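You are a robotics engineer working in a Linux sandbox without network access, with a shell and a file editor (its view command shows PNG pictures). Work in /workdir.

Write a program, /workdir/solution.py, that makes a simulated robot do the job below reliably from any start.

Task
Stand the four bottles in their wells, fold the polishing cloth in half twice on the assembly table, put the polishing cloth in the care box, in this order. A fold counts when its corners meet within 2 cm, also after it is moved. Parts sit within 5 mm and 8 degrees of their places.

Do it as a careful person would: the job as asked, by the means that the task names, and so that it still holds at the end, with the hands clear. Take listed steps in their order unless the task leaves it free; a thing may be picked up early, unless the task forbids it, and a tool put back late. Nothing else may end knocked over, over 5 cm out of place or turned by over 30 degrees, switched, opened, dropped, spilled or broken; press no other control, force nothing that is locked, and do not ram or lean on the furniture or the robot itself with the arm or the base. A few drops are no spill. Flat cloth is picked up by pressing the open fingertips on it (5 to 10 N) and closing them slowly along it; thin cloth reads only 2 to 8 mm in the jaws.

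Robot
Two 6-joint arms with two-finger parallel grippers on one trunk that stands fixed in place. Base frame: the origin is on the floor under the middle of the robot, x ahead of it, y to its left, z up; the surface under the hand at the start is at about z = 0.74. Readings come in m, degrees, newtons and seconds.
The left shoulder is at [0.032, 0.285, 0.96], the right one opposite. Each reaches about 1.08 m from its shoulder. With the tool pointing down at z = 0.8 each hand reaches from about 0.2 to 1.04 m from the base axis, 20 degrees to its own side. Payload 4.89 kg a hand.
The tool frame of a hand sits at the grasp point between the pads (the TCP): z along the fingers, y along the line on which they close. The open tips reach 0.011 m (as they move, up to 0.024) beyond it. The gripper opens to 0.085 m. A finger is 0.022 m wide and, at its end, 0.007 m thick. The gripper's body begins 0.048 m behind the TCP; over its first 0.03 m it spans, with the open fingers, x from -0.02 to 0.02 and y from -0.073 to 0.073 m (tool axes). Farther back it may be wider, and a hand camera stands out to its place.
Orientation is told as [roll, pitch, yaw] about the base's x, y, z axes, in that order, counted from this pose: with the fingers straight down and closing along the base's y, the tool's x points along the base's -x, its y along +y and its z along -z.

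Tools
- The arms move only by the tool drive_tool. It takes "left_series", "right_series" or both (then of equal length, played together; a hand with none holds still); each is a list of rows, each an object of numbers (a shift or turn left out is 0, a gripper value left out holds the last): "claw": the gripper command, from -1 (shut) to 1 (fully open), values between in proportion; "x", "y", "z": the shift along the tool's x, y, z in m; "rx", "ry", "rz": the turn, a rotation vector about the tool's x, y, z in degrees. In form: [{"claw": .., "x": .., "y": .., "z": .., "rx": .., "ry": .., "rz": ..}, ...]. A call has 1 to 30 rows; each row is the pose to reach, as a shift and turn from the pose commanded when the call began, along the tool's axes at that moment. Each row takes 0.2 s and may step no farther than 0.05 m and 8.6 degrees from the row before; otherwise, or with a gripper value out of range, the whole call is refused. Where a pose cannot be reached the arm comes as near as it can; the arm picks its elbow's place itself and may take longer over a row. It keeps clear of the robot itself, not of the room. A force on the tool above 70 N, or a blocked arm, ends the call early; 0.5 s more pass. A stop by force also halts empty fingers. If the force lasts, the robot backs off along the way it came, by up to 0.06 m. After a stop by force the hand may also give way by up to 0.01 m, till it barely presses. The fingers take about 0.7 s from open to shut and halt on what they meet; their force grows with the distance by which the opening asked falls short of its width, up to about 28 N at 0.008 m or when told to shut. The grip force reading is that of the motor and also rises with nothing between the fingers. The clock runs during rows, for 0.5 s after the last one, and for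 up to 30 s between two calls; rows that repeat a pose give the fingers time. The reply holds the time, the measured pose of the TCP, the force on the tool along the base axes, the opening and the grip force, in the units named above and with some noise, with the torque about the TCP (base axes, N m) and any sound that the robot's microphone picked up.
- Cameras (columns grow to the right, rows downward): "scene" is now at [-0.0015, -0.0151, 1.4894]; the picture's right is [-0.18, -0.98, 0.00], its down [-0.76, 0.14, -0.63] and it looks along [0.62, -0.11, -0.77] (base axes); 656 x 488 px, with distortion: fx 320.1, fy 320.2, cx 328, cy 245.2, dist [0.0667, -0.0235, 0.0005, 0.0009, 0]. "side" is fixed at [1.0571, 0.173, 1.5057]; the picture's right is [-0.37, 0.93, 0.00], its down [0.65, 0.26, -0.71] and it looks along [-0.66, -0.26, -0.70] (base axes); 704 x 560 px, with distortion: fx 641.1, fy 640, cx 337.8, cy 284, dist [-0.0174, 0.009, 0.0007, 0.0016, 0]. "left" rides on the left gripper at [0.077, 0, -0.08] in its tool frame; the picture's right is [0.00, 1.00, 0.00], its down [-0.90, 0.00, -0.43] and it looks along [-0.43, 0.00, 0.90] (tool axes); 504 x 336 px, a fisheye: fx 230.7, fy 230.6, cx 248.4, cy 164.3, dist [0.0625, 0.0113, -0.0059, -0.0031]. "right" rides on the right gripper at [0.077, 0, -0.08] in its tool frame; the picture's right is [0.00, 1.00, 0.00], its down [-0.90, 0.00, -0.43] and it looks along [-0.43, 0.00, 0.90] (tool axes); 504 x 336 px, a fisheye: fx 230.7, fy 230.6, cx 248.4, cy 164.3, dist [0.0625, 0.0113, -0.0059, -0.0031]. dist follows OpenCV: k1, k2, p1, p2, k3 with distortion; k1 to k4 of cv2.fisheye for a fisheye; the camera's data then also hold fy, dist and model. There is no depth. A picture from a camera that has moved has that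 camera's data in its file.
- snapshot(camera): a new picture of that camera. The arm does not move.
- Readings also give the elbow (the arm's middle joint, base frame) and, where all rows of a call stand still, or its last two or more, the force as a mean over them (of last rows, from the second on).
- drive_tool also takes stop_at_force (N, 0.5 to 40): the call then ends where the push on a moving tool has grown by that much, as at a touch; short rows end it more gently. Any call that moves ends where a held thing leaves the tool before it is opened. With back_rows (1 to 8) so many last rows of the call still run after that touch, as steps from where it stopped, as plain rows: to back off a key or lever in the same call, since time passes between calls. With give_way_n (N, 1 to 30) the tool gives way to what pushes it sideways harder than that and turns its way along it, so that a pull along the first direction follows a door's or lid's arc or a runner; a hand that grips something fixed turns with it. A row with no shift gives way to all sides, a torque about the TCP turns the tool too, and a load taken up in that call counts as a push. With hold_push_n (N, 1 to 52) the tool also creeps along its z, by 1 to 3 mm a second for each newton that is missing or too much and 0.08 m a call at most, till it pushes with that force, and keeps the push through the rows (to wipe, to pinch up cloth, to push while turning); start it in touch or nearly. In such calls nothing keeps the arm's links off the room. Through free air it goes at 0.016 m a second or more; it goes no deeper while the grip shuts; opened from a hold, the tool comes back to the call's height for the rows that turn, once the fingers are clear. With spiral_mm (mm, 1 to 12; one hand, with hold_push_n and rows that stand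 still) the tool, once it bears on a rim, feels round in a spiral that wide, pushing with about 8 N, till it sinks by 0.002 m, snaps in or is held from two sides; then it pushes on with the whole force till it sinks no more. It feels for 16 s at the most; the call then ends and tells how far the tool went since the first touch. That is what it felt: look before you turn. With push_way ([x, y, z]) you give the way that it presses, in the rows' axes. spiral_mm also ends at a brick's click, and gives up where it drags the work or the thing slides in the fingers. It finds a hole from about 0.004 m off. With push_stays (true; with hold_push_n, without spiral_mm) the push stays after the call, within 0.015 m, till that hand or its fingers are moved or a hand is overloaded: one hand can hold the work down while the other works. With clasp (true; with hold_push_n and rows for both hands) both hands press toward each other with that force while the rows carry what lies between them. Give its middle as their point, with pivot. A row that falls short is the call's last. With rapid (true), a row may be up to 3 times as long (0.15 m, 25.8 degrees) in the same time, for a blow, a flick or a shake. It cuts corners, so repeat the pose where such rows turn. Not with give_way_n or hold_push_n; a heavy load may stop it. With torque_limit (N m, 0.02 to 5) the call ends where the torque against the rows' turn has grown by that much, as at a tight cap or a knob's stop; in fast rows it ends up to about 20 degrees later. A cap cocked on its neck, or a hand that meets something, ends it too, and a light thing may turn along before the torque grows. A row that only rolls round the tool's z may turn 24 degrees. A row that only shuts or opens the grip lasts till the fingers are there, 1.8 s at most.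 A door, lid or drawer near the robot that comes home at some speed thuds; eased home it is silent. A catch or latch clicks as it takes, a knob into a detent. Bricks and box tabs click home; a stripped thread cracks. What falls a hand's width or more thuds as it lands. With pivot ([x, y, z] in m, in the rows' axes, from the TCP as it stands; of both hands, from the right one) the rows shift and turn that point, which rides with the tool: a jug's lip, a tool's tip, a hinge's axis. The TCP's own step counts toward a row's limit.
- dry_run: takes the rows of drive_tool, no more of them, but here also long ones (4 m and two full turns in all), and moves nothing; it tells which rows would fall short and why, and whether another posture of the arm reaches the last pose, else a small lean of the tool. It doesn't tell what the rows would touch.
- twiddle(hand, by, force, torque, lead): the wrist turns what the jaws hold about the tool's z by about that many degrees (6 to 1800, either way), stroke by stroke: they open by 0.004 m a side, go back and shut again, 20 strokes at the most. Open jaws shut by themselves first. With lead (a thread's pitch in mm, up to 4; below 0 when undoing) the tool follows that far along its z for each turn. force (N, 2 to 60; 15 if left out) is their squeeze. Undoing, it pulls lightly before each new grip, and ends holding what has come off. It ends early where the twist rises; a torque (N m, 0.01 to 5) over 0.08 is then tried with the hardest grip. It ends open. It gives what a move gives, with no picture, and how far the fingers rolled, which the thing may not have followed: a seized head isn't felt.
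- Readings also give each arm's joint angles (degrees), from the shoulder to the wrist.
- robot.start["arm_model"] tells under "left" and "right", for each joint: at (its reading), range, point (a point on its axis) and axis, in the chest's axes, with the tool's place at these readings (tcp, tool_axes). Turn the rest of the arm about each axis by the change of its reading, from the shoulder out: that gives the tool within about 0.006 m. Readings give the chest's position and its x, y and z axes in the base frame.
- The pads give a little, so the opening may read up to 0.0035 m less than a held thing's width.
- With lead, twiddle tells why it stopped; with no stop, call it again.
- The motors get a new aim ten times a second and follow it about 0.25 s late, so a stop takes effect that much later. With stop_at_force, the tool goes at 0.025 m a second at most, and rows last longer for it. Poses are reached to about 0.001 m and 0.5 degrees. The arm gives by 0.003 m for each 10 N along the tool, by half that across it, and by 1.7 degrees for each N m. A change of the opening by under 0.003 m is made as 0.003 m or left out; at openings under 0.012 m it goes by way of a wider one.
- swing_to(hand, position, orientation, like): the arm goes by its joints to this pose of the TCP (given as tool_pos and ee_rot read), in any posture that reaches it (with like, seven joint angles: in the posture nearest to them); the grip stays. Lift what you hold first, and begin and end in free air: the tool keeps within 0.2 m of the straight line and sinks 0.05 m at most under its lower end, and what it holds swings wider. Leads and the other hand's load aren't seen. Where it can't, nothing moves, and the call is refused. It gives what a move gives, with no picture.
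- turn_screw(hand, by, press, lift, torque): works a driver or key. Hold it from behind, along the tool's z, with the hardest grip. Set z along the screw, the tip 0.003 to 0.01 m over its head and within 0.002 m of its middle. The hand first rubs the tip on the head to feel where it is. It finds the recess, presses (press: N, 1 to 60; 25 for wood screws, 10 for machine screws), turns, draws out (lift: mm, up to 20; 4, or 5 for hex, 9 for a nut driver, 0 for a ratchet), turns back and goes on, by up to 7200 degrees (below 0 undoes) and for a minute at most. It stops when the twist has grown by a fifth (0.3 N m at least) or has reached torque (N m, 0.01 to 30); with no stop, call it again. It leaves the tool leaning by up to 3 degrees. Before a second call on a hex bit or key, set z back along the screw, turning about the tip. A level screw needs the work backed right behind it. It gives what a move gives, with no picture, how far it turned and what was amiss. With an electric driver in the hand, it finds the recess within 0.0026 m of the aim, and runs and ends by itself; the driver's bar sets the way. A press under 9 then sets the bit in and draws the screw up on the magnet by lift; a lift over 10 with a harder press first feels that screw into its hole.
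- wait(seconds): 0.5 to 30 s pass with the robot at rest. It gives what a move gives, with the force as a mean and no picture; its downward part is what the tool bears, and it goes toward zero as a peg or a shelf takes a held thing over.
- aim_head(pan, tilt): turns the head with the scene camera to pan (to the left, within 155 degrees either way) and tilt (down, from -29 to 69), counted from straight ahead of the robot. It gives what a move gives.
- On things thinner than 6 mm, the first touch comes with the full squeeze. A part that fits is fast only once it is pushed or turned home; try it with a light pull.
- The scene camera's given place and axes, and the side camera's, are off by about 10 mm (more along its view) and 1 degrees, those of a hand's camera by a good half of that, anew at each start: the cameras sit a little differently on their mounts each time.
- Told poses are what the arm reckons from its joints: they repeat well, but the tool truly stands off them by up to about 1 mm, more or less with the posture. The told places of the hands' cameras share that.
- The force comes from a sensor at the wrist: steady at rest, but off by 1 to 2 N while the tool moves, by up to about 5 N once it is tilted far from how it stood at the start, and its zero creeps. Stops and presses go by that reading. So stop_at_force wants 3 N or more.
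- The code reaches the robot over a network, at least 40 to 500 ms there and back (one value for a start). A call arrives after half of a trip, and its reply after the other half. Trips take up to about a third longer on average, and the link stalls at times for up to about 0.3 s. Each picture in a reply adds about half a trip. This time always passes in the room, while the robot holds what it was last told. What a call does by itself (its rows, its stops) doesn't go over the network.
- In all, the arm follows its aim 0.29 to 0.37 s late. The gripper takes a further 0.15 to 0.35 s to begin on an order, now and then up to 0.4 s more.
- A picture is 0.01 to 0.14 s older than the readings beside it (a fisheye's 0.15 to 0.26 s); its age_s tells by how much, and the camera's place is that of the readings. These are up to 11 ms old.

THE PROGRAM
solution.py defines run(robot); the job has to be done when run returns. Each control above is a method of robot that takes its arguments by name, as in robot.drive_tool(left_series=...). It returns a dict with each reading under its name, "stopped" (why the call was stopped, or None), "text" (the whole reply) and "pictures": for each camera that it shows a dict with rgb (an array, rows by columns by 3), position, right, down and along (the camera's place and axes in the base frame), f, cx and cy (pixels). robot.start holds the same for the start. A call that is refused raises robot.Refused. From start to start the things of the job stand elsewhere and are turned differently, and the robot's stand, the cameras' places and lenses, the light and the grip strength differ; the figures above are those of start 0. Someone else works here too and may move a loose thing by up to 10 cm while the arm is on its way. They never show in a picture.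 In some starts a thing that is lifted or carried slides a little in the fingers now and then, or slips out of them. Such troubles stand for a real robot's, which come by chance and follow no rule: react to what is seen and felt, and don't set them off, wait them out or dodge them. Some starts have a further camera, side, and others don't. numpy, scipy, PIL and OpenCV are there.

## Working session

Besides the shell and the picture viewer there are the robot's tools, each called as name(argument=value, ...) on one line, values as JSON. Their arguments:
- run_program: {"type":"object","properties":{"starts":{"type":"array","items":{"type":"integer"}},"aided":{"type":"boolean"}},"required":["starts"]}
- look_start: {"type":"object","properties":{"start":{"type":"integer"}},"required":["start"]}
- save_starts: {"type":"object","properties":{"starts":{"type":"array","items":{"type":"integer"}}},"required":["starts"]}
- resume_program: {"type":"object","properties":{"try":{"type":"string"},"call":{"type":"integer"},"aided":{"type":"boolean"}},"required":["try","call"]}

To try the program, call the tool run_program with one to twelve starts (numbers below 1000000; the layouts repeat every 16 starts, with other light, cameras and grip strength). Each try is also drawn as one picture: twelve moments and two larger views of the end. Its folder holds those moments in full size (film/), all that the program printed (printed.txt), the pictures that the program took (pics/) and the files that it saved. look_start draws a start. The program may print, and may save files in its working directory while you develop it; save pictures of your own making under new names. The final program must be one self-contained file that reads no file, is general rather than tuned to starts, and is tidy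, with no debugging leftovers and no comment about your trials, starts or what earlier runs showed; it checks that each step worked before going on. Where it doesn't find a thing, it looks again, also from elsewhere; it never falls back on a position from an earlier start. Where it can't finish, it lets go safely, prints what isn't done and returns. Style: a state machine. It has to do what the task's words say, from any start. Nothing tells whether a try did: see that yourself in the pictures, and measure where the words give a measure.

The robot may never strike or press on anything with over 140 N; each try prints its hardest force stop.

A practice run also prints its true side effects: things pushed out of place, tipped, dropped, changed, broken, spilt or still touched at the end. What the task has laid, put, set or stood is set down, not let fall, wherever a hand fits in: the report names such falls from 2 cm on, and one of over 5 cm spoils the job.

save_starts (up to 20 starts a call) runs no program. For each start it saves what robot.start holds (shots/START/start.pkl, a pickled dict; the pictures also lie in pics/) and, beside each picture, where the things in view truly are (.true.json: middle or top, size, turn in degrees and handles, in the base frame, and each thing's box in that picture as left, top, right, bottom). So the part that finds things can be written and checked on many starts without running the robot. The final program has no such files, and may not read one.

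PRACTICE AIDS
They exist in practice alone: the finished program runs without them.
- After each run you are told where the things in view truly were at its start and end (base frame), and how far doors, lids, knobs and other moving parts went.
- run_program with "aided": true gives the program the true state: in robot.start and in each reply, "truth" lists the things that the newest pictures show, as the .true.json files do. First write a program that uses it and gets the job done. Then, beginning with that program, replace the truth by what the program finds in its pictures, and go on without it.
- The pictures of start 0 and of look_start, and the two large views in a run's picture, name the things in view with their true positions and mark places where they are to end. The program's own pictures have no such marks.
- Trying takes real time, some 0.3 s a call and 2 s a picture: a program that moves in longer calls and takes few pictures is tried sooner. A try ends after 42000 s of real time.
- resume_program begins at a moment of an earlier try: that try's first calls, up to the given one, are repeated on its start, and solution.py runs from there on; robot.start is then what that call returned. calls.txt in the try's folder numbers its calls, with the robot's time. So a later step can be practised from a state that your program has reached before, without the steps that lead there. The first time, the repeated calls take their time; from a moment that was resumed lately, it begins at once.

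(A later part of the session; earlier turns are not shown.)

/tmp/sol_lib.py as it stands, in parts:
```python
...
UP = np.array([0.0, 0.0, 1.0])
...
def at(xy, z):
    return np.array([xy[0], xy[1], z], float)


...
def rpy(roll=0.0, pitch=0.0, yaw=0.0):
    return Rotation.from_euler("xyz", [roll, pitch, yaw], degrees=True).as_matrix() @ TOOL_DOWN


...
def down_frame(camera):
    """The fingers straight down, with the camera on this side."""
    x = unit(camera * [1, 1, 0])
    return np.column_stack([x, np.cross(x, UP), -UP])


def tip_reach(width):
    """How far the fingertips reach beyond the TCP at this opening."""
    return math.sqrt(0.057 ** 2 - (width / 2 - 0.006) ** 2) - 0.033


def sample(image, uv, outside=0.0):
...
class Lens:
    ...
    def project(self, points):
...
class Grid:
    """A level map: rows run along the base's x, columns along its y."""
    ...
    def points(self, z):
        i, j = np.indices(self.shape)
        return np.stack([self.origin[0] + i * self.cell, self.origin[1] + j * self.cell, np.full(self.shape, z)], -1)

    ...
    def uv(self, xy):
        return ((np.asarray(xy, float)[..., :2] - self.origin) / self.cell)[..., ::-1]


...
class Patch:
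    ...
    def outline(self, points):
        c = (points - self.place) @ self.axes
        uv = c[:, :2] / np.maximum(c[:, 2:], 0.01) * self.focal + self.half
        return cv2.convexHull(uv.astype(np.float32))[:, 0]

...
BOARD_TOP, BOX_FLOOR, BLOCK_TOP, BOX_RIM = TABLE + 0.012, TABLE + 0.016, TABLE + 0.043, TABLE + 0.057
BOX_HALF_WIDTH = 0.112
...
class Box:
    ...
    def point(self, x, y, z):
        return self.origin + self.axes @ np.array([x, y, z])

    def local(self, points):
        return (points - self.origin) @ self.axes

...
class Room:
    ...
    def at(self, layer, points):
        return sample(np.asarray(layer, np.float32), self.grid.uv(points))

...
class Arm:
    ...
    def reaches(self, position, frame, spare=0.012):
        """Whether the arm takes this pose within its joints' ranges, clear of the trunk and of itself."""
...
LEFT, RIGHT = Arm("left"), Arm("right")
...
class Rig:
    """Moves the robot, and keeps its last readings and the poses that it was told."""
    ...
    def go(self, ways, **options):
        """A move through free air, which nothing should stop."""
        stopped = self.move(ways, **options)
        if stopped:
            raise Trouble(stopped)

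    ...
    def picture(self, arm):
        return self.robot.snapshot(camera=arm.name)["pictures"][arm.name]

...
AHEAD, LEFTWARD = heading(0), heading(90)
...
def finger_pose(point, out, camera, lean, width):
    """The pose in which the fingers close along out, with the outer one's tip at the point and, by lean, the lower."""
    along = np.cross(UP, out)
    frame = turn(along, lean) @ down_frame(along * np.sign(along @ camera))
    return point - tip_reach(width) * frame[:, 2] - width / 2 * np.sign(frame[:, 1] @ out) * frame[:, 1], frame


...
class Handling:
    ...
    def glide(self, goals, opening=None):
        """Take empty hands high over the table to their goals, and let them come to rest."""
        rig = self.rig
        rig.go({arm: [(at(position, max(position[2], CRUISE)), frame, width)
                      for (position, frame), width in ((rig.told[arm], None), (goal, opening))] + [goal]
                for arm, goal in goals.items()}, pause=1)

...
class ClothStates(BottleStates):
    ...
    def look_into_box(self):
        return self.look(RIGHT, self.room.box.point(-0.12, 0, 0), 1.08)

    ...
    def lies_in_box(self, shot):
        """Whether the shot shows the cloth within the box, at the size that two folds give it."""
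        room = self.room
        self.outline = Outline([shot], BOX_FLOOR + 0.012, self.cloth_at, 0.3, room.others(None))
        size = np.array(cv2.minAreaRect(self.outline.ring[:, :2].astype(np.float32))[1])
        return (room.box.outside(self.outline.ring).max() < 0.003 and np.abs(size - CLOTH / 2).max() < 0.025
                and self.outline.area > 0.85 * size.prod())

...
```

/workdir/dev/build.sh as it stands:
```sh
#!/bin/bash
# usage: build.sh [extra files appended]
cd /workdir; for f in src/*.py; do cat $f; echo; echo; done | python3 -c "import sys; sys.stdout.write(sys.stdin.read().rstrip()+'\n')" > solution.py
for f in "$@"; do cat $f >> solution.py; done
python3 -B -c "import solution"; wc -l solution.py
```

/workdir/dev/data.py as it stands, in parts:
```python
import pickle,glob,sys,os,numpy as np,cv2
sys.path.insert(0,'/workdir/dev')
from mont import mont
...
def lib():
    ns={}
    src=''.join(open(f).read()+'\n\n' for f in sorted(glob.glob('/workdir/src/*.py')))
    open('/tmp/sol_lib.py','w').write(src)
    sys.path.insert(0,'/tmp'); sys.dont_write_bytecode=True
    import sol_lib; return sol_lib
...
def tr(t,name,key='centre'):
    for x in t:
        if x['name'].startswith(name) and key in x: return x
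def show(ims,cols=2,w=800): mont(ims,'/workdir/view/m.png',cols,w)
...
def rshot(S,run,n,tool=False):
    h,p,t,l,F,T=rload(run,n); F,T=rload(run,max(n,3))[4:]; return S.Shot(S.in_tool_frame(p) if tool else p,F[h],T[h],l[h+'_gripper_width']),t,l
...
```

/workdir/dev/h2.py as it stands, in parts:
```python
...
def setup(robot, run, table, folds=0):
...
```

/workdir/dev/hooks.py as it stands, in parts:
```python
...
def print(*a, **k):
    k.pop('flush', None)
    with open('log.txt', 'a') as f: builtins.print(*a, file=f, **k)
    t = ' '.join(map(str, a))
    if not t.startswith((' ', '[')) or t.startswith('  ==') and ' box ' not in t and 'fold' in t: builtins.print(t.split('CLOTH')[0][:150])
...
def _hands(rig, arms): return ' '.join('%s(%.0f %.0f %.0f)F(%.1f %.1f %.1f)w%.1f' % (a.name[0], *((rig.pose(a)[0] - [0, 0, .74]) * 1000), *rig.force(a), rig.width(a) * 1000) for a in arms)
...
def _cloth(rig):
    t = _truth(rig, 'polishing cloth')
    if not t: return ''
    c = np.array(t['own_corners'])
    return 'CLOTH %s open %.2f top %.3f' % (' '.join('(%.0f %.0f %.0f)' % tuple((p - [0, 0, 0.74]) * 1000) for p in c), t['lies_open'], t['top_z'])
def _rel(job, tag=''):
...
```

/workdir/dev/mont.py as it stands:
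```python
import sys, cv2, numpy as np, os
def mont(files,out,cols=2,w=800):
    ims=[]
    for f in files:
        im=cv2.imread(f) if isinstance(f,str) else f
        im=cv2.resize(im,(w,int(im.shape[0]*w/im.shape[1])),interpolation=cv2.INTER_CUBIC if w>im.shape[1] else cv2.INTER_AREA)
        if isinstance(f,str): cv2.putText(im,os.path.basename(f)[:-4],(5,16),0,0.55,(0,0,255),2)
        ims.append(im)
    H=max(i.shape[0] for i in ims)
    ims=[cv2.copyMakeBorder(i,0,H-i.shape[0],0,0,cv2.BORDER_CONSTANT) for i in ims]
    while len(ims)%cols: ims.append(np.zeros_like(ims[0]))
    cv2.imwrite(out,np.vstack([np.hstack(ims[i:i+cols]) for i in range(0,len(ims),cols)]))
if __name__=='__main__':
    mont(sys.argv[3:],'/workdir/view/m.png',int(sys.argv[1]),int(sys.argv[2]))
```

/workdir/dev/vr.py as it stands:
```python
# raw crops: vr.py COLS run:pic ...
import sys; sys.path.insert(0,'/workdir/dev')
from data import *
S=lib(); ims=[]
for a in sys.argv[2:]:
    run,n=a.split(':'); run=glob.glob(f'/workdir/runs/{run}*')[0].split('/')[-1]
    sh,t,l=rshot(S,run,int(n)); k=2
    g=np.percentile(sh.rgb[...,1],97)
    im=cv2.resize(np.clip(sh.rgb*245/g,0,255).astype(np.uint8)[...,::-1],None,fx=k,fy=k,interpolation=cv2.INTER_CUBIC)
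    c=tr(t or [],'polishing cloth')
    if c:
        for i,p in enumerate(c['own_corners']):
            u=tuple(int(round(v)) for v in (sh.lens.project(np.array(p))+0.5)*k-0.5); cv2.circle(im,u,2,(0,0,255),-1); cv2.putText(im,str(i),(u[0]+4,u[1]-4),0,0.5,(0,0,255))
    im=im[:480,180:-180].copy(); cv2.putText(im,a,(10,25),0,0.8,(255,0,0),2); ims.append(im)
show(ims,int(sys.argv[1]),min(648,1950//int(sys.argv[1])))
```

```bash
cd /workdir; for s in 54 56 48; do grep -E "\] (square_cloth|stow_cloth|first_fold)" runs/072_start$s/log.txt; done
cat > /tmp/q.txt <<'E'
def corner_push(robot, run, table, mode):
    job = setup(robot, run, table, 2); rig, box = job.rig, job.room.box
    job.lies_in_box(job.look_into_box())
    ring = box.local(job.outline.ring)
    left = ring[ring[:, 0] < ring[:, 0].min() + 0.05, 1].max()
    near = ring[ring[:, 1] > left - 0.05, 0].min()
    frame = down_frame(-box.axes[:, 0])
    def pose(x, y, z): return box.point(x, y, BOX_FLOOR + z) - tip_reach(0.0) * frame[:, 2], frame
    WX, WY = -0.268, BOX_HALF_WIDTH
    start = np.array([near + 0.038, left - 0.035]); print('x near', near, 'left', left)
    job.glide({RIGHT: pose(*start, 0.05)}, 0.0)
    rig.go({RIGHT: [pose(*start, 0.015)]}, step=0.008, pause=1); _rel(job, 'fold down ' + _hands(rig, [RIGHT]))
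    if mode == 'diag': way = [(WX + 0.038, WY - 0.035), (WX + 0.032, WY - 0.03), (WX + 0.026, WY - 0.026), (WX + 0.02, WY - 0.024), (WX + 0.015, WY - 0.022)]
    for w in way:
        rig.go({RIGHT: [pose(*w, 0.015)]}, step=0.008, pause=1); _rel(job, 'fold %s %s' % (np.round(w, 3), _hands(rig, [RIGHT])))
    rig.go({RIGHT: [pose(*w, 0.05)]}); _rel(job, 'fold up')
    job.look_into_box(); rig.picture(RIGHT); _rel(job, 'fold END')
def reach_test(robot):
    rig = Rig(robot); rig.go({LEFT: [(np.array([0.6, 0.3, 1.1]), rpy())]})
    r = robot.drive_tool(left_series=[dict(x=-0.045 * (i + 1)) for i in range(12)]); print('TEXT1', r['stopped'], r['text'][:500], r['left_tool_pos'])
    r = robot.drive_tool(left_series=[dict(x=0.045 * (i + 1)) for i in range(6)]); print('TEXT2', r['stopped'], r['text'][:300], r['left_tool_pos'])
    rig.reply = r; rig.told[LEFT] = rig.pose(LEFT)
    rig.go({LEFT: [(np.array([0.56, 0.3, 1.1]), down_frame(LEFTWARD))]})
    for y in (0.1, 0.2, 0.25, 0.3, 0.35):
        for x in (0.46, 0.44, 0.42, 0.4):
            goal = finger_pose(np.array([x, y, 0.95]), -AHEAD, LEFTWARD, 42, 0.005); goal = goal[0] - 0.196 * UP, goal[1]
            o, ax = rig.told[LEFT]; rows = []
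            for p, f in ((np.array([x + 0.12, y, 0.88]), finger_pose(o, -AHEAD, LEFTWARD, 20, 0.005)[1]), goal):
                v = [*(p - o) @ ax, *Rotation.from_matrix(ax.T @ f).as_rotvec(degrees=True)]
                rows.append(dict(zip(('x', 'y', 'z', 'rx', 'ry', 'rz'), map(float, v))))
            t = robot.dry_run(left_series=rows)['text']
            print('D', x, y, LEFT.reaches(*goal), t[:260].replace('\n', ' '))
def PROG(robot):
    t = robot.start['time_s']
    if t < 1: return reach_test(robot)
    corner_push(robot, '072_start54', (0.76, -0.24), 'diag') if abs(t - T54) < abs(t - T56) else corner_push(robot, '072_start56', (0.76, -0.24), 'diag')
E
```

```text
[  836 real, t 199.2, call 108, pic 36] first_fold 
[ 1284 real, t 263.0, call 140, pic 47] stow_cloth 
[ 1512 real, t 284.6, call 149, pic 48] square_cloth 
[  858 real, t 182.6, call 98, pic 33] first_fold 
[ 1326 real, t 246.5, call 130, pic 44] stow_cloth 
[ 1559 real, t 267.6, call 139, pic 45] square_cloth 
[  770 real, t 170.2, call 95, pic 33] first_fold 
[ 1625 real, t 297.3, call 156, pic 53] stow_cloth 
[ 1867 real, t 320.1, call 166, pic 54] square_cloth 
```

```bash
cd /workdir; for k in a b c; do (echo "T54, T56 = 284.6, 267.6"; cat /tmp/q.txt) > dev/queue/o1$k.q; done; sed -n '148,150p' runs/072_start54/calls.txt;  sed -n '138,140p' runs/072_start56/calls.txt; dev/build.sh dev/hooks.py dev/h2.py
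```

```text
148 283.3 s drive_tool
149 284.6 s drive_tool
150 286.9 s drive_tool
138 266.2 s drive_tool
139 267.6 s drive_tool
140 269.9 s drive_tool
2456 solution.py
```

run_program(starts=[0], aided=true)

```text
start 0: the program ran to its end; ended at 13 s after 24 calls; force stops 0; side effects: none; picture: runs/073_start0/film.png
truly, at the start (base frame, m): sealer bottle middle [0.554, -0.173, 0.806], turned 78.0 degrees; cleaner bottle middle [0.687, -0.127, 0.814], turned -17.0 degrees; polish bottle middle [0.613, -0.171, 0.799], turned -77.0 degrees; filler bottle middle [0.471, -0.179, 0.793], turned 16.0 degrees; polishing cloth middle [0.538, 0.115, 0.765], its own corners [[0.608, 0.18, 0.744], [0.549, 0.093, 0.742], [0.456, 0.205, 0.744], [0.628, 0.05, 0.751]], 20% lying open; assembly table top [0.76, -0.14, 0.74], turned -90.0 degrees; care box top [0.534, -0.335, 0.756], turned -90.0 degrees; care box middle [0.57, -0.335, 0.774], turned -90.0 degrees; care kit board middle [0.57, -0.28, 0.746], turned -90.0 degrees
truly, at the end (base frame, m): sealer bottle middle [0.554, -0.173, 0.806], turned 78.0 degrees; cleaner bottle middle [0.687, -0.127, 0.814], turned -17.0 degrees; polish bottle middle [0.613, -0.171, 0.799], turned -77.0 degrees; filler bottle middle [0.471, -0.179, 0.793], turned 16.0 degrees; polishing cloth middle [0.538, 0.115, 0.765], its own corners [[0.608, 0.18, 0.744], [0.549, 0.093, 0.742], [0.456, 0.205, 0.744], [0.628, 0.05, 0.751]], 20% lying open; assembly table top [0.76, -0.14, 0.74], turned -90.0 degrees; care box top [0.534, -0.335, 0.756], turned -90.0 degrees; care box middle [0.57, -0.335, 0.774], turned -90.0 degrees; care kit board middle [0.57, -0.28, 0.746], turned -90.0 degrees
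QUEUE o1a.q 04:47:35
TEXT1 None time_s: 4.1
left_tool_pos: [0.8862, 0.2998, 1.0996]
left_ee_rot: [0.0, -0.3, 0.0]
left_force: [0.1, 0.6, -0.2]
left_moment: [-0.06, 0.0, 0.
TEXT2 None time_s: 6.4
left_tool_pos: [0.6155, 0.3, 1.098]
left_ee_rot: [0.0, -0.6, 0.0]
left_force: [0.5, 0.4, 0.1]
left_moment: [-0.03, 0.08, 0.0]
l
D 0.46 0.1 True every row is in reach
D 0.44 0.1 True every row is in reach
D 0.42 0.1 True every row is in reach
D 0.4 0.1 False every row is in reach
D 0.46 0.2 False every row is in reach
D 0.44 0.2 False every row is in reach
D 0.42 0.2 False every row is in reach
D 0.4 0.2 False every row is in reach
D 0.46 0.25 False every row is in reach
D 0.44 0.25 False every row is in reach
D 0.42 0.25 False left hand would fall short: row 2 (row 2: the arm would meet the robot's body; short by 0.008 m and 1.0 degrees; no clear posture re
D 0.4 0.25 False left hand would fall short: row 2 (row 2: the arm would meet the robot's body; short by 0.028 m and 4.0 degrees; no clear posture rea
D 0.46 0.3 False left hand would fall short: row 2 (row 2: the arm would meet the robot's body; short by 0.008 m and 1.0 degrees; no clear posture rea
D 0.44 0.3 False left hand would fall short: row 2 (row 2: the arm would meet the robot's body; short by 0.02 m and 3.0 degrees; no clear posture reac
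D 0.42 0.3 False left hand would fall short: row 2 (row 2: the arm would meet the robot's body; short by 0.041 m and 5.0 degrees; no clear posture rea
D 0.4 0.3 False left hand would fall short: row 2 (row 2: the arm would meet the robot's body; short by 0.063 m and 9.0 degrees; another posture of th
D 0.46 0.35 False left hand would fall short: row 2 (row 2: the arm would meet the robot's body; short by 0.021 m and 3.0 degrees; no clear posture re
D 0.44 0.35 False left hand would fall short: row 2 (row 2: the arm would meet the robot's body; short by 0.041 m and 5.0 degrees; another posture of 
D 0.42 0.35 False left hand would fall short: row 2 (row 2: the arm would meet the robot's body; short by 0.064 m and 9.0 degrees; another posture of 
D 0.4 0.35 False left hand would fall short: row 2 (row 2: the arm would meet the robot's body; short by 0.082 m and 11.0 degrees; no clear posture re
END 04:48:06
```

resume_program(try="072_start54", call=149, aided=true)

```text
start 54: the program ran to its end; ended at 306 s after 14 calls; force stops 0; side effects: none; picture: runs/074_start54/film.png
truly, at the start (base frame, m): sealer bottle middle [0.38, -0.12, 0.761], turned 11.0 degrees; cleaner bottle middle [0.663, -0.269, 0.814], turned 14.0 degrees; polish bottle middle [0.582, -0.275, 0.799], turned -95.0 degrees; filler bottle middle [0.533, -0.206, 0.793], turned 47.0 degrees; polishing cloth middle [0.564, -0.041, 0.765], its own corners [[0.606, 0.045, 0.744], [0.583, -0.058, 0.742], [0.455, 0.013, 0.743], [0.671, -0.068, 0.751]], 21% lying open; assembly table top [0.76, -0.24, 0.74], turned -90.0 degrees; care box top [0.534, -0.435, 0.756], turned -90.0 degrees; care kit board middle [0.57, -0.38, 0.746], turned -90.0 degrees; care box middle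 [0.57, -0.435, 0.774], turned -90.0 degrees
truly, at the end (base frame, m): sealer bottle middle [0.686, -0.353, 0.81], turned -14.0 degrees; cleaner bottle middle [0.687, -0.412, 0.818], turned 34.0 degrees; polish bottle middle [0.687, -0.472, 0.803], turned -94.0 degrees; filler bottle middle [0.687, -0.521, 0.797], turned 57.0 degrees; polishing cloth middle [0.5, -0.402, 0.769], its own corners [[0.421, -0.34, 0.77], [0.444, -0.325, 0.758], [0.421, -0.327, 0.759], [0.424, -0.326, 0.77]], 27% lying open; assembly table top [0.76, -0.24, 0.74], turned -90.0 degrees; care box top [0.534, -0.435, 0.756], turned -90.0 degrees; care box middle [0.57, -0.435, 0.774], turned -90.0 degrees; care kit board middle [0.57, -0.38, 0.746], turned -90.0 degrees; purple t-shirt middle [0.737, -0.808, 0.784], its own corners (two of the hem, then the upper outer ends) [[0.745, -0.902, 0.743], [0.719, -0.798, 0.742], [0.866, -0.889, 0.752], [0.678, -0.877, 0.741]], the middle of its top edge [0.769, -0.698, 0.745], 12% lying open
QUEUE o1b.q 05:09:56
x near -0.24049979925406306 left 0.07049979925406308
  == fold down r(483 -399 55)F(0.0 0.1 1.7)w0.0 c0-c1 [-19. -22.  13.] c3-c1 [-14.  -7.  11.] c2-c1 [-23.  -4.   3.] max 29 
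  == fold [-0.23   0.077] r(456 -358 55)F(1.1 -0.8 0.5)w0.0 c0-c1 [-22. -17.  13.] c3-c1 [-17.  -2.  11.] c2-c1 [-23.  -2.   2.] max 28 
  == fold [-0.236  0.082] r(450 -353 56)F(1.3 -1.9 1.1)w0.0 c0-c1 [-23. -15.  13.] c3-c1 [-20.  -1.  12.] c2-c1 [-23.  -2.   2.] max 27 
  == fold [-0.242  0.086] r(445 -349 56)F(2.1 -0.5 0.6)w0.0 c0-c1 [-24. -15.  14.] c3-c1 [-20.  -1.  13.] c2-c1 [-23.  -2.   3.] max 28 
  == fold [-0.248  0.088] r(438 -347 55)F(1.9 -0.6 0.9)w0.0 c3-c1 [-20.  -1.  13.] c0-c1 [-24. -15.  13.] c2-c1 [-23.  -2.   3.] max 28 
  == fold [-0.253  0.09 ] r(434 -345 55)F(1.3 -1.4 0.6)w0.0 c3-c1 [-21.  -2.  13.] c0-c1 [-24. -15.  11.] c2-c1 [-24.  -3.   2.] max 28 
  == fold up c3-c1 [-20.  -1.  12.] c0-c1 [-23. -15.  12.] c2-c1 [-23.  -2.   1.] max 27 
  == fold END c3-c1 [-20.  -1.  12.] c0-c1 [-23. -15.  12.] c2-c1 [-23.  -2.   1.] max 27 
END 05:12:21
```

resume_program(try="072_start56", call=139, aided=true)

```text
start 56: the program ran to its end; ended at 289 s after 14 calls; force stops 0; side effects: none; picture: runs/075_start56/film.png
truly, at the start (base frame, m): sealer bottle middle [0.524, -0.221, 0.806], turned -132.0 degrees; cleaner bottle middle [0.693, -0.215, 0.814], turned -55.0 degrees; polish bottle middle [0.613, -0.273, 0.799], turned -37.0 degrees; filler bottle middle [0.438, -0.213, 0.793], turned -34.0 degrees; polishing cloth middle [0.567, -0.041, 0.765], its own corners [[0.618, 0.04, 0.744], [0.584, -0.06, 0.742], [0.465, 0.023, 0.744], [0.671, -0.08, 0.751]], 21% lying open; assembly table top [0.76, -0.24, 0.74], turned -90.0 degrees; care box top [0.534, -0.435, 0.756], turned -90.0 degrees; care box middle [0.57, -0.435, 0.774], turned -90.0 degrees; care kit board middle [0.57, -0.38, 0.746], turned -90.0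 degrees; purple t-shirt middle [0.737, -0.808, 0.784], its own corners (two of the hem, then the upper outer ends) [[0.745, -0.902, 0.743], [0.719, -0.798, 0.742], [0.866, -0.889, 0.752], [0.678, -0.877, 0.741]], the middle of its top edge [0.769, -0.698, 0.745], 12% lying open
truly, at the end (base frame, m): sealer bottle middle [0.685, -0.352, 0.81], turned -122.0 degrees; cleaner bottle middle [0.685, -0.412, 0.818], turned -35.0 degrees; polish bottle middle [0.686, -0.469, 0.803], turned -38.0 degrees; filler bottle middle [0.685, -0.519, 0.797], turned -25.0 degrees; polishing cloth middle [0.493, -0.403, 0.769], its own corners [[0.418, -0.338, 0.807], [0.43, -0.325, 0.758], [0.429, -0.325, 0.764], [0.43, -0.325, 0.769]], 26% lying open; assembly table top [0.76, -0.24, 0.74], turned -90.0 degrees; care box top [0.534, -0.435, 0.756], turned -90.0 degrees; care box middle [0.57, -0.435, 0.774], turned -90.0 degrees; care kit board middle [0.57, -0.38, 0.746], turned -90.0 degrees; purple t-shirt middle [0.737, -0.808, 0.784], its own corners (two of the hem, then the upper outer ends) [[0.745, -0.902, 0.743], [0.719, -0.798, 0.742], [0.866, -0.889, 0.752], [0.678, -0.877, 0.741]], the middle of its top edge [0.769, -0.698, 0.745], 12% lying open
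QUEUE o1c.q 05:35:52
x near -0.23199999999999998 left 0.07599826823948252
  == fold down r(492 -394 55)F(-0.2 -0.3 2.4)w0.0 c0-c1 [-15. -15.  15.] c3-c1 [ 2. -2. 12.] c2-c1 [ 2. -3.  6.] max 21 
  == fold [-0.23   0.077] r(456 -359 55)F(0.9 -1.7 2.4)w0.0 c0-c1 [-16. -14.  15.] c3-c1 [ 2. -1. 12.] c2-c1 [ 1. -2.  5.] max 22 
  == fold [-0.236  0.082] r(450 -354 55)F(1.1 -1.7 2.7)w0.0 c0-c1 [-16. -13.  16.] c3-c1 [ 0.  0. 12.] c2-c1 [-1.  0.  6.] max 21 
  == fold [-0.242  0.086] r(445 -350 56)F(1.5 -1.3 2.1)w0.0 c0-c1 [-14. -13.  22.] c3-c1 [ 0.  0. 11.] c2-c1 [-2.  0.  5.] max 19 
  == fold [-0.248  0.088] r(438 -348 55)F(1.5 -0.8 2.5)w0.0 c0-c1 [-10. -11.  25.] c3-c1 [-1.  0. 12.] c2-c1 [-2.  0.  6.] max 15 
  == fold [-0.253  0.09 ] r(434 -346 55)F(2.5 -1.7 2.0)w0.0 c0-c1 [-10.  -9.  25.] c3-c1 [ 0.  0. 11.] c2-c1 [-1.  0.  6.] max 13 
  == fold up c0-c1 [-12. -13.  49.] c3-c1 [ 0.  0. 11.] c2-c1 [-1.  0.  6.] max 18 
  == fold END c0-c1 [-12. -13.  49.] c3-c1 [ 0.  0. 11.] c2-c1 [-1.  0.  6.] max 18 
END 05:39:03
```

```bash
cd /workdir; sed -n 1,274p src/40_bottles.py | grep -n "^def \|^class \|^[A-Z_]* = \|Kind(" ; sed -n 1,50p src/40_bottles.py; grep -n "def rim_support" -A22 src/40_bottles.py; cat dev/data.py | sed -n 14,60p; python3 dev/vr.py 3 072_start50:7 072_start50:12 072_start50:13
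```

```text
6:class Kind:
16:KINDS = [Kind("cleaner", "white", 0.0502, 0.124), Kind("sealer", "teal", 0.0412, 0.109),
17:         Kind("polish", "orange", 0.0342, 0.094), Kind("filler", "grey", 0.0282, 0.082)]
20:class Bottle:
53:def corner_distance(*beyond):
58:def silhouette_mask(lens, bottles, grow=2):
67:class Evidence:
79:class Patch:
128:def climb(gain, steps, smallest):
152:def varied(guess, shifts, turns, x):
159:def rate_bottle(evidence, bottle, patches=None):
173:def fit_bottle(evidence, guess, shifts, turns, smallest=0.2):
185:def contour(bottle, eye):
222:def colour_edges(rgb, known, uv, normal, span):
236:def edge_marks(view, bottle, span):
249:def sharpen_bottle(views, guess, shifts, turns, spread=(0.004, 0.1)):
267:def rim_support(view, bottle):
# ---------------------------------------------------------------- finding bottles

CAP_RADIUS, CAP_HEIGHT, SHOULDER = 0.012, 0.014, 0.010


class Kind:
    def __init__(self, name, colour, diameter, height):
        self.name, self.colour, self.radius, self.height = name, colour, diameter / 2, height
        r, neck = self.radius, height - CAP_HEIGHT
        profile = [(r - 0.001, 0.0), (r, 0.0015), (r, neck - SHOULDER),
                   (r - 0.25 * (r - CAP_RADIUS), neck - 0.55 * SHOULDER), (CAP_RADIUS, neck)]
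        self.body = np.vstack([drum(radius, (z, z), count=28)[:28] for radius, z in profile])
        self.cap = drum(CAP_RADIUS, (neck, height), count=20)


KINDS = [Kind("cleaner", "white", 0.0502, 0.124), Kind("sealer", "teal", 0.0412, 0.109),
         Kind("polish", "orange", 0.0342, 0.094), Kind("filler", "grey", 0.0282, 0.082)]


class Bottle:
    """A bottle's pose: the middle of its foot, and its axis from there toward the cap."""

    def __init__(self, kind, foot, axis, match=0.0):
        self.kind, self.foot, self.axis, self.match = kind, np.array(foot, float), unit(axis), match

    def along(self, distance):
        return self.foot + self.axis * distance

    @property
    def middle(self):
        return self.along(self.kind.height / 2)

    @property
    def tilt(self):
        return angle(self.axis, UP)

    def place(self, points):
        return self.foot + points @ frame_about(self.axis).T

    def moved(self, rotation, shift):
        return Bottle(self.kind, rotation @ self.foot + shift, rotation @ self.axis, self.match)

    def distance(self, points):
        """Signed distance from the bottle's surface."""
        offset = points - self.foot
        z = offset @ self.axis
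        r = np.linalg.norm(offset - z[..., None] * self.axis, axis=-1)
        neck, top = self.kind.height - CAP_HEIGHT, self.kind.height
        return np.minimum(corner_distance(r - self.kind.radius, np.abs(z - neck / 2) - neck / 2),
                          corner_distance(r - CAP_RADIUS, np.abs(z - top / 2) - top / 2))
267:def rim_support(view, bottle):
268-    """The share of the bottle's seen rims that lie on edges, at the end where it is the lower."""
269-    points, edge, out, rim = edge_marks(view, bottle, 2.0)
270-    near = np.linalg.norm(view.lens.project(bottle.foot + points) - edge, axis=1) < 1.3
271-    on_edge, upper = near * np.linalg.norm(out, axis=1), points @ bottle.axis > bottle.kind.height / 2
272-    return min([on_edge[rim & end].mean() for end in (upper, ~upper) if (rim & end).sum() > 2], default=0.0)
273-
274-
275-def find_held(view, guess):
276-    """A held bottle's pose in the tool frame: near the guess or, if it has slid, wherever its rims show."""
277-    shifts, turns = np.eye(3)[[0, 2]], np.eye(3)[[1]]
278-    held = sharpen_bottle([view], guess, shifts, turns, (0.0003, 0.003))
279-    held.match = rim_support(view, held)
280-    if held.match > 0.7:
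281-        return held
282-    points, normals = contour(guess, view.lens.place)
283-    rim = np.abs(normals @ guess.axis) > 0.3
284-    weight = np.where(rim, 1.0, 0.4)
285-    soft = cv2.GaussianBlur(view.rgb, (0, 0), 1.0)
286-    tries = []
287-    for degrees in range(-40, 41, 2):
288-        swing = turn(turns[0], degrees)
289-        slides = np.array([swing @ (a * guess.axis + b * np.cross(turns[0], guess.axis))
    for x in t:
        if x['name'].startswith(name) and key in x: return x
def show(ims,cols=2,w=800): mont(ims,'/workdir/view/m.png',cols,w)
def fixes(S):
    f='/tmp/fixes.pkl'
    if not os.path.exists(f): pickle.dump({(s,h):S.calibrate_mount(load(s,'a_'+h)[0]) for s in STARTS+[19] for h in('left','right')},open(f,'wb'))
    return pickle.load(open(f,'rb'))
def shot(S,F,s,n,cache={}):
    h=n.split('_')[1]; p,t,l=load(s,n)
    if (s,h) not in cache: cache[s,h]=S.wood_tint(load(s,'a_'+h)[0])
    return S.Shot(p,F[s,h],cache[s,h],l[h+'_gripper_width'])
def alltruth(s):
    T={}
    for n in('a_scene','a_left','a_right'):
        for x in load(s,n)[1]: T[x['name']+('_top' if 'top' in x else '')]=x
    return T
def rload(run,n):
    f=glob.glob(f'/workdir/runs/{run}/p{n:03d}_*.pkl')[0]; return (f.split('_')[-1][:-4],)+pickle.load(open(f,'rb'))
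def rshot(S,run,n,tool=False):
    h,p,t,l,F,T=rload(run,n); F,T=rload(run,max(n,3))[4:]; return S.Shot(S.in_tool_frame(p) if tool else p,F[h],T[h],l[h+'_gripper_width']),t,l
def overlay(S,sh,bottles=(),k=3,mask=True):
    im=sh.rgb.astype(np.uint8)[...,::-1].copy()
    if mask: im[sh.known<0.5,0]=np.minimum(im[sh.known<0.5,0].astype(int)+50,255)
    im=cv2.resize(im,None,fx=k,fy=k,interpolation=cv2.INTER_CUBIC)
    for b in bottles:
        P,N=S.contour(b,sh.lens.place)
        for u in (sh.lens.project(b.foot+P)+0.5)*k-0.5: cv2.circle(im,tuple(int(round(v)) for v in u),2,(0,0,255),-1)
    return im
```

View /workdir/view/m.png

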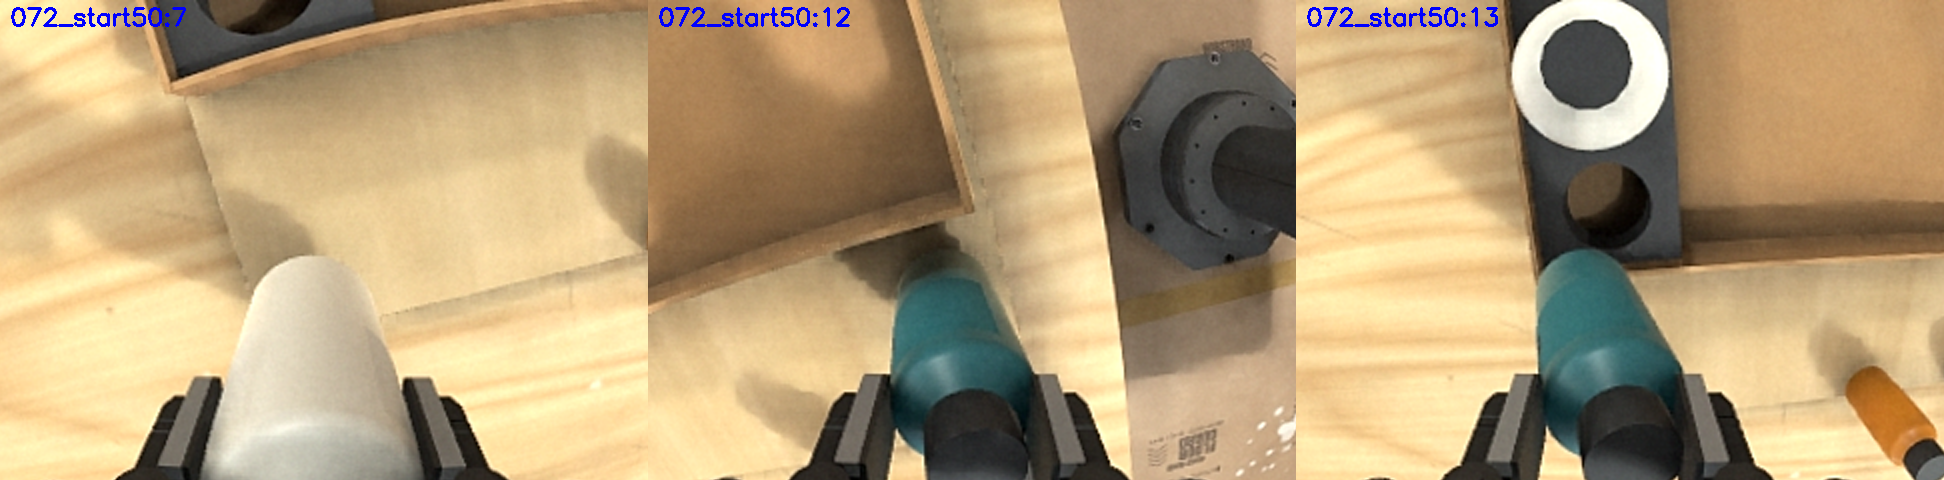

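```bash
cd /workdir; cat > dev/vt.py <<'E'
# top views: vt.py COLS run:pic[,pic] ...
import sys; sys.path.insert(0,'/workdir/dev')
from data import *
S=lib(); ims=[]
for a in sys.argv[2:]:
    run,n=a.split(':'); run=glob.glob(f'/workdir/runs/{run}*')[0].split('/')[-1]
    sh,t,l=rshot(S,run,int(n)); c=tr(t or [],'polishing cloth'); C=np.array(c['own_corners'])
    g=S.Grid(S.at(c['centre'],0),0.24,0.001); P=g.points(0.745)
    im=S.sample(sh.rgb,sh.lens.project(P)); k=np.percentile(im[...,1],90)
    im=np.clip(im*260/k,0,255).astype(np.uint8)[...,::-1].copy()
    for i,p in enumerate(C):
        u=tuple(int(round(v)) for v in g.uv(p)); cv2.circle(im,u,2,(0,0,255),-1); cv2.putText(im,str(i),(u[0]+4,u[1]-4),0,0.5,(0,0,255))
    cv2.putText(im,a,(10,25),0,0.6,(255,0,0),2); ims.append(im)
show(ims,int(sys.argv[1]),480)
E
python3 dev/vt.py 4 072_start61:38 072_start61:42 072_start61:47 072_start61:68 072_start61:53 072_start61:64 072_start61:77 072_start54:41
```

```text
(no output)
```

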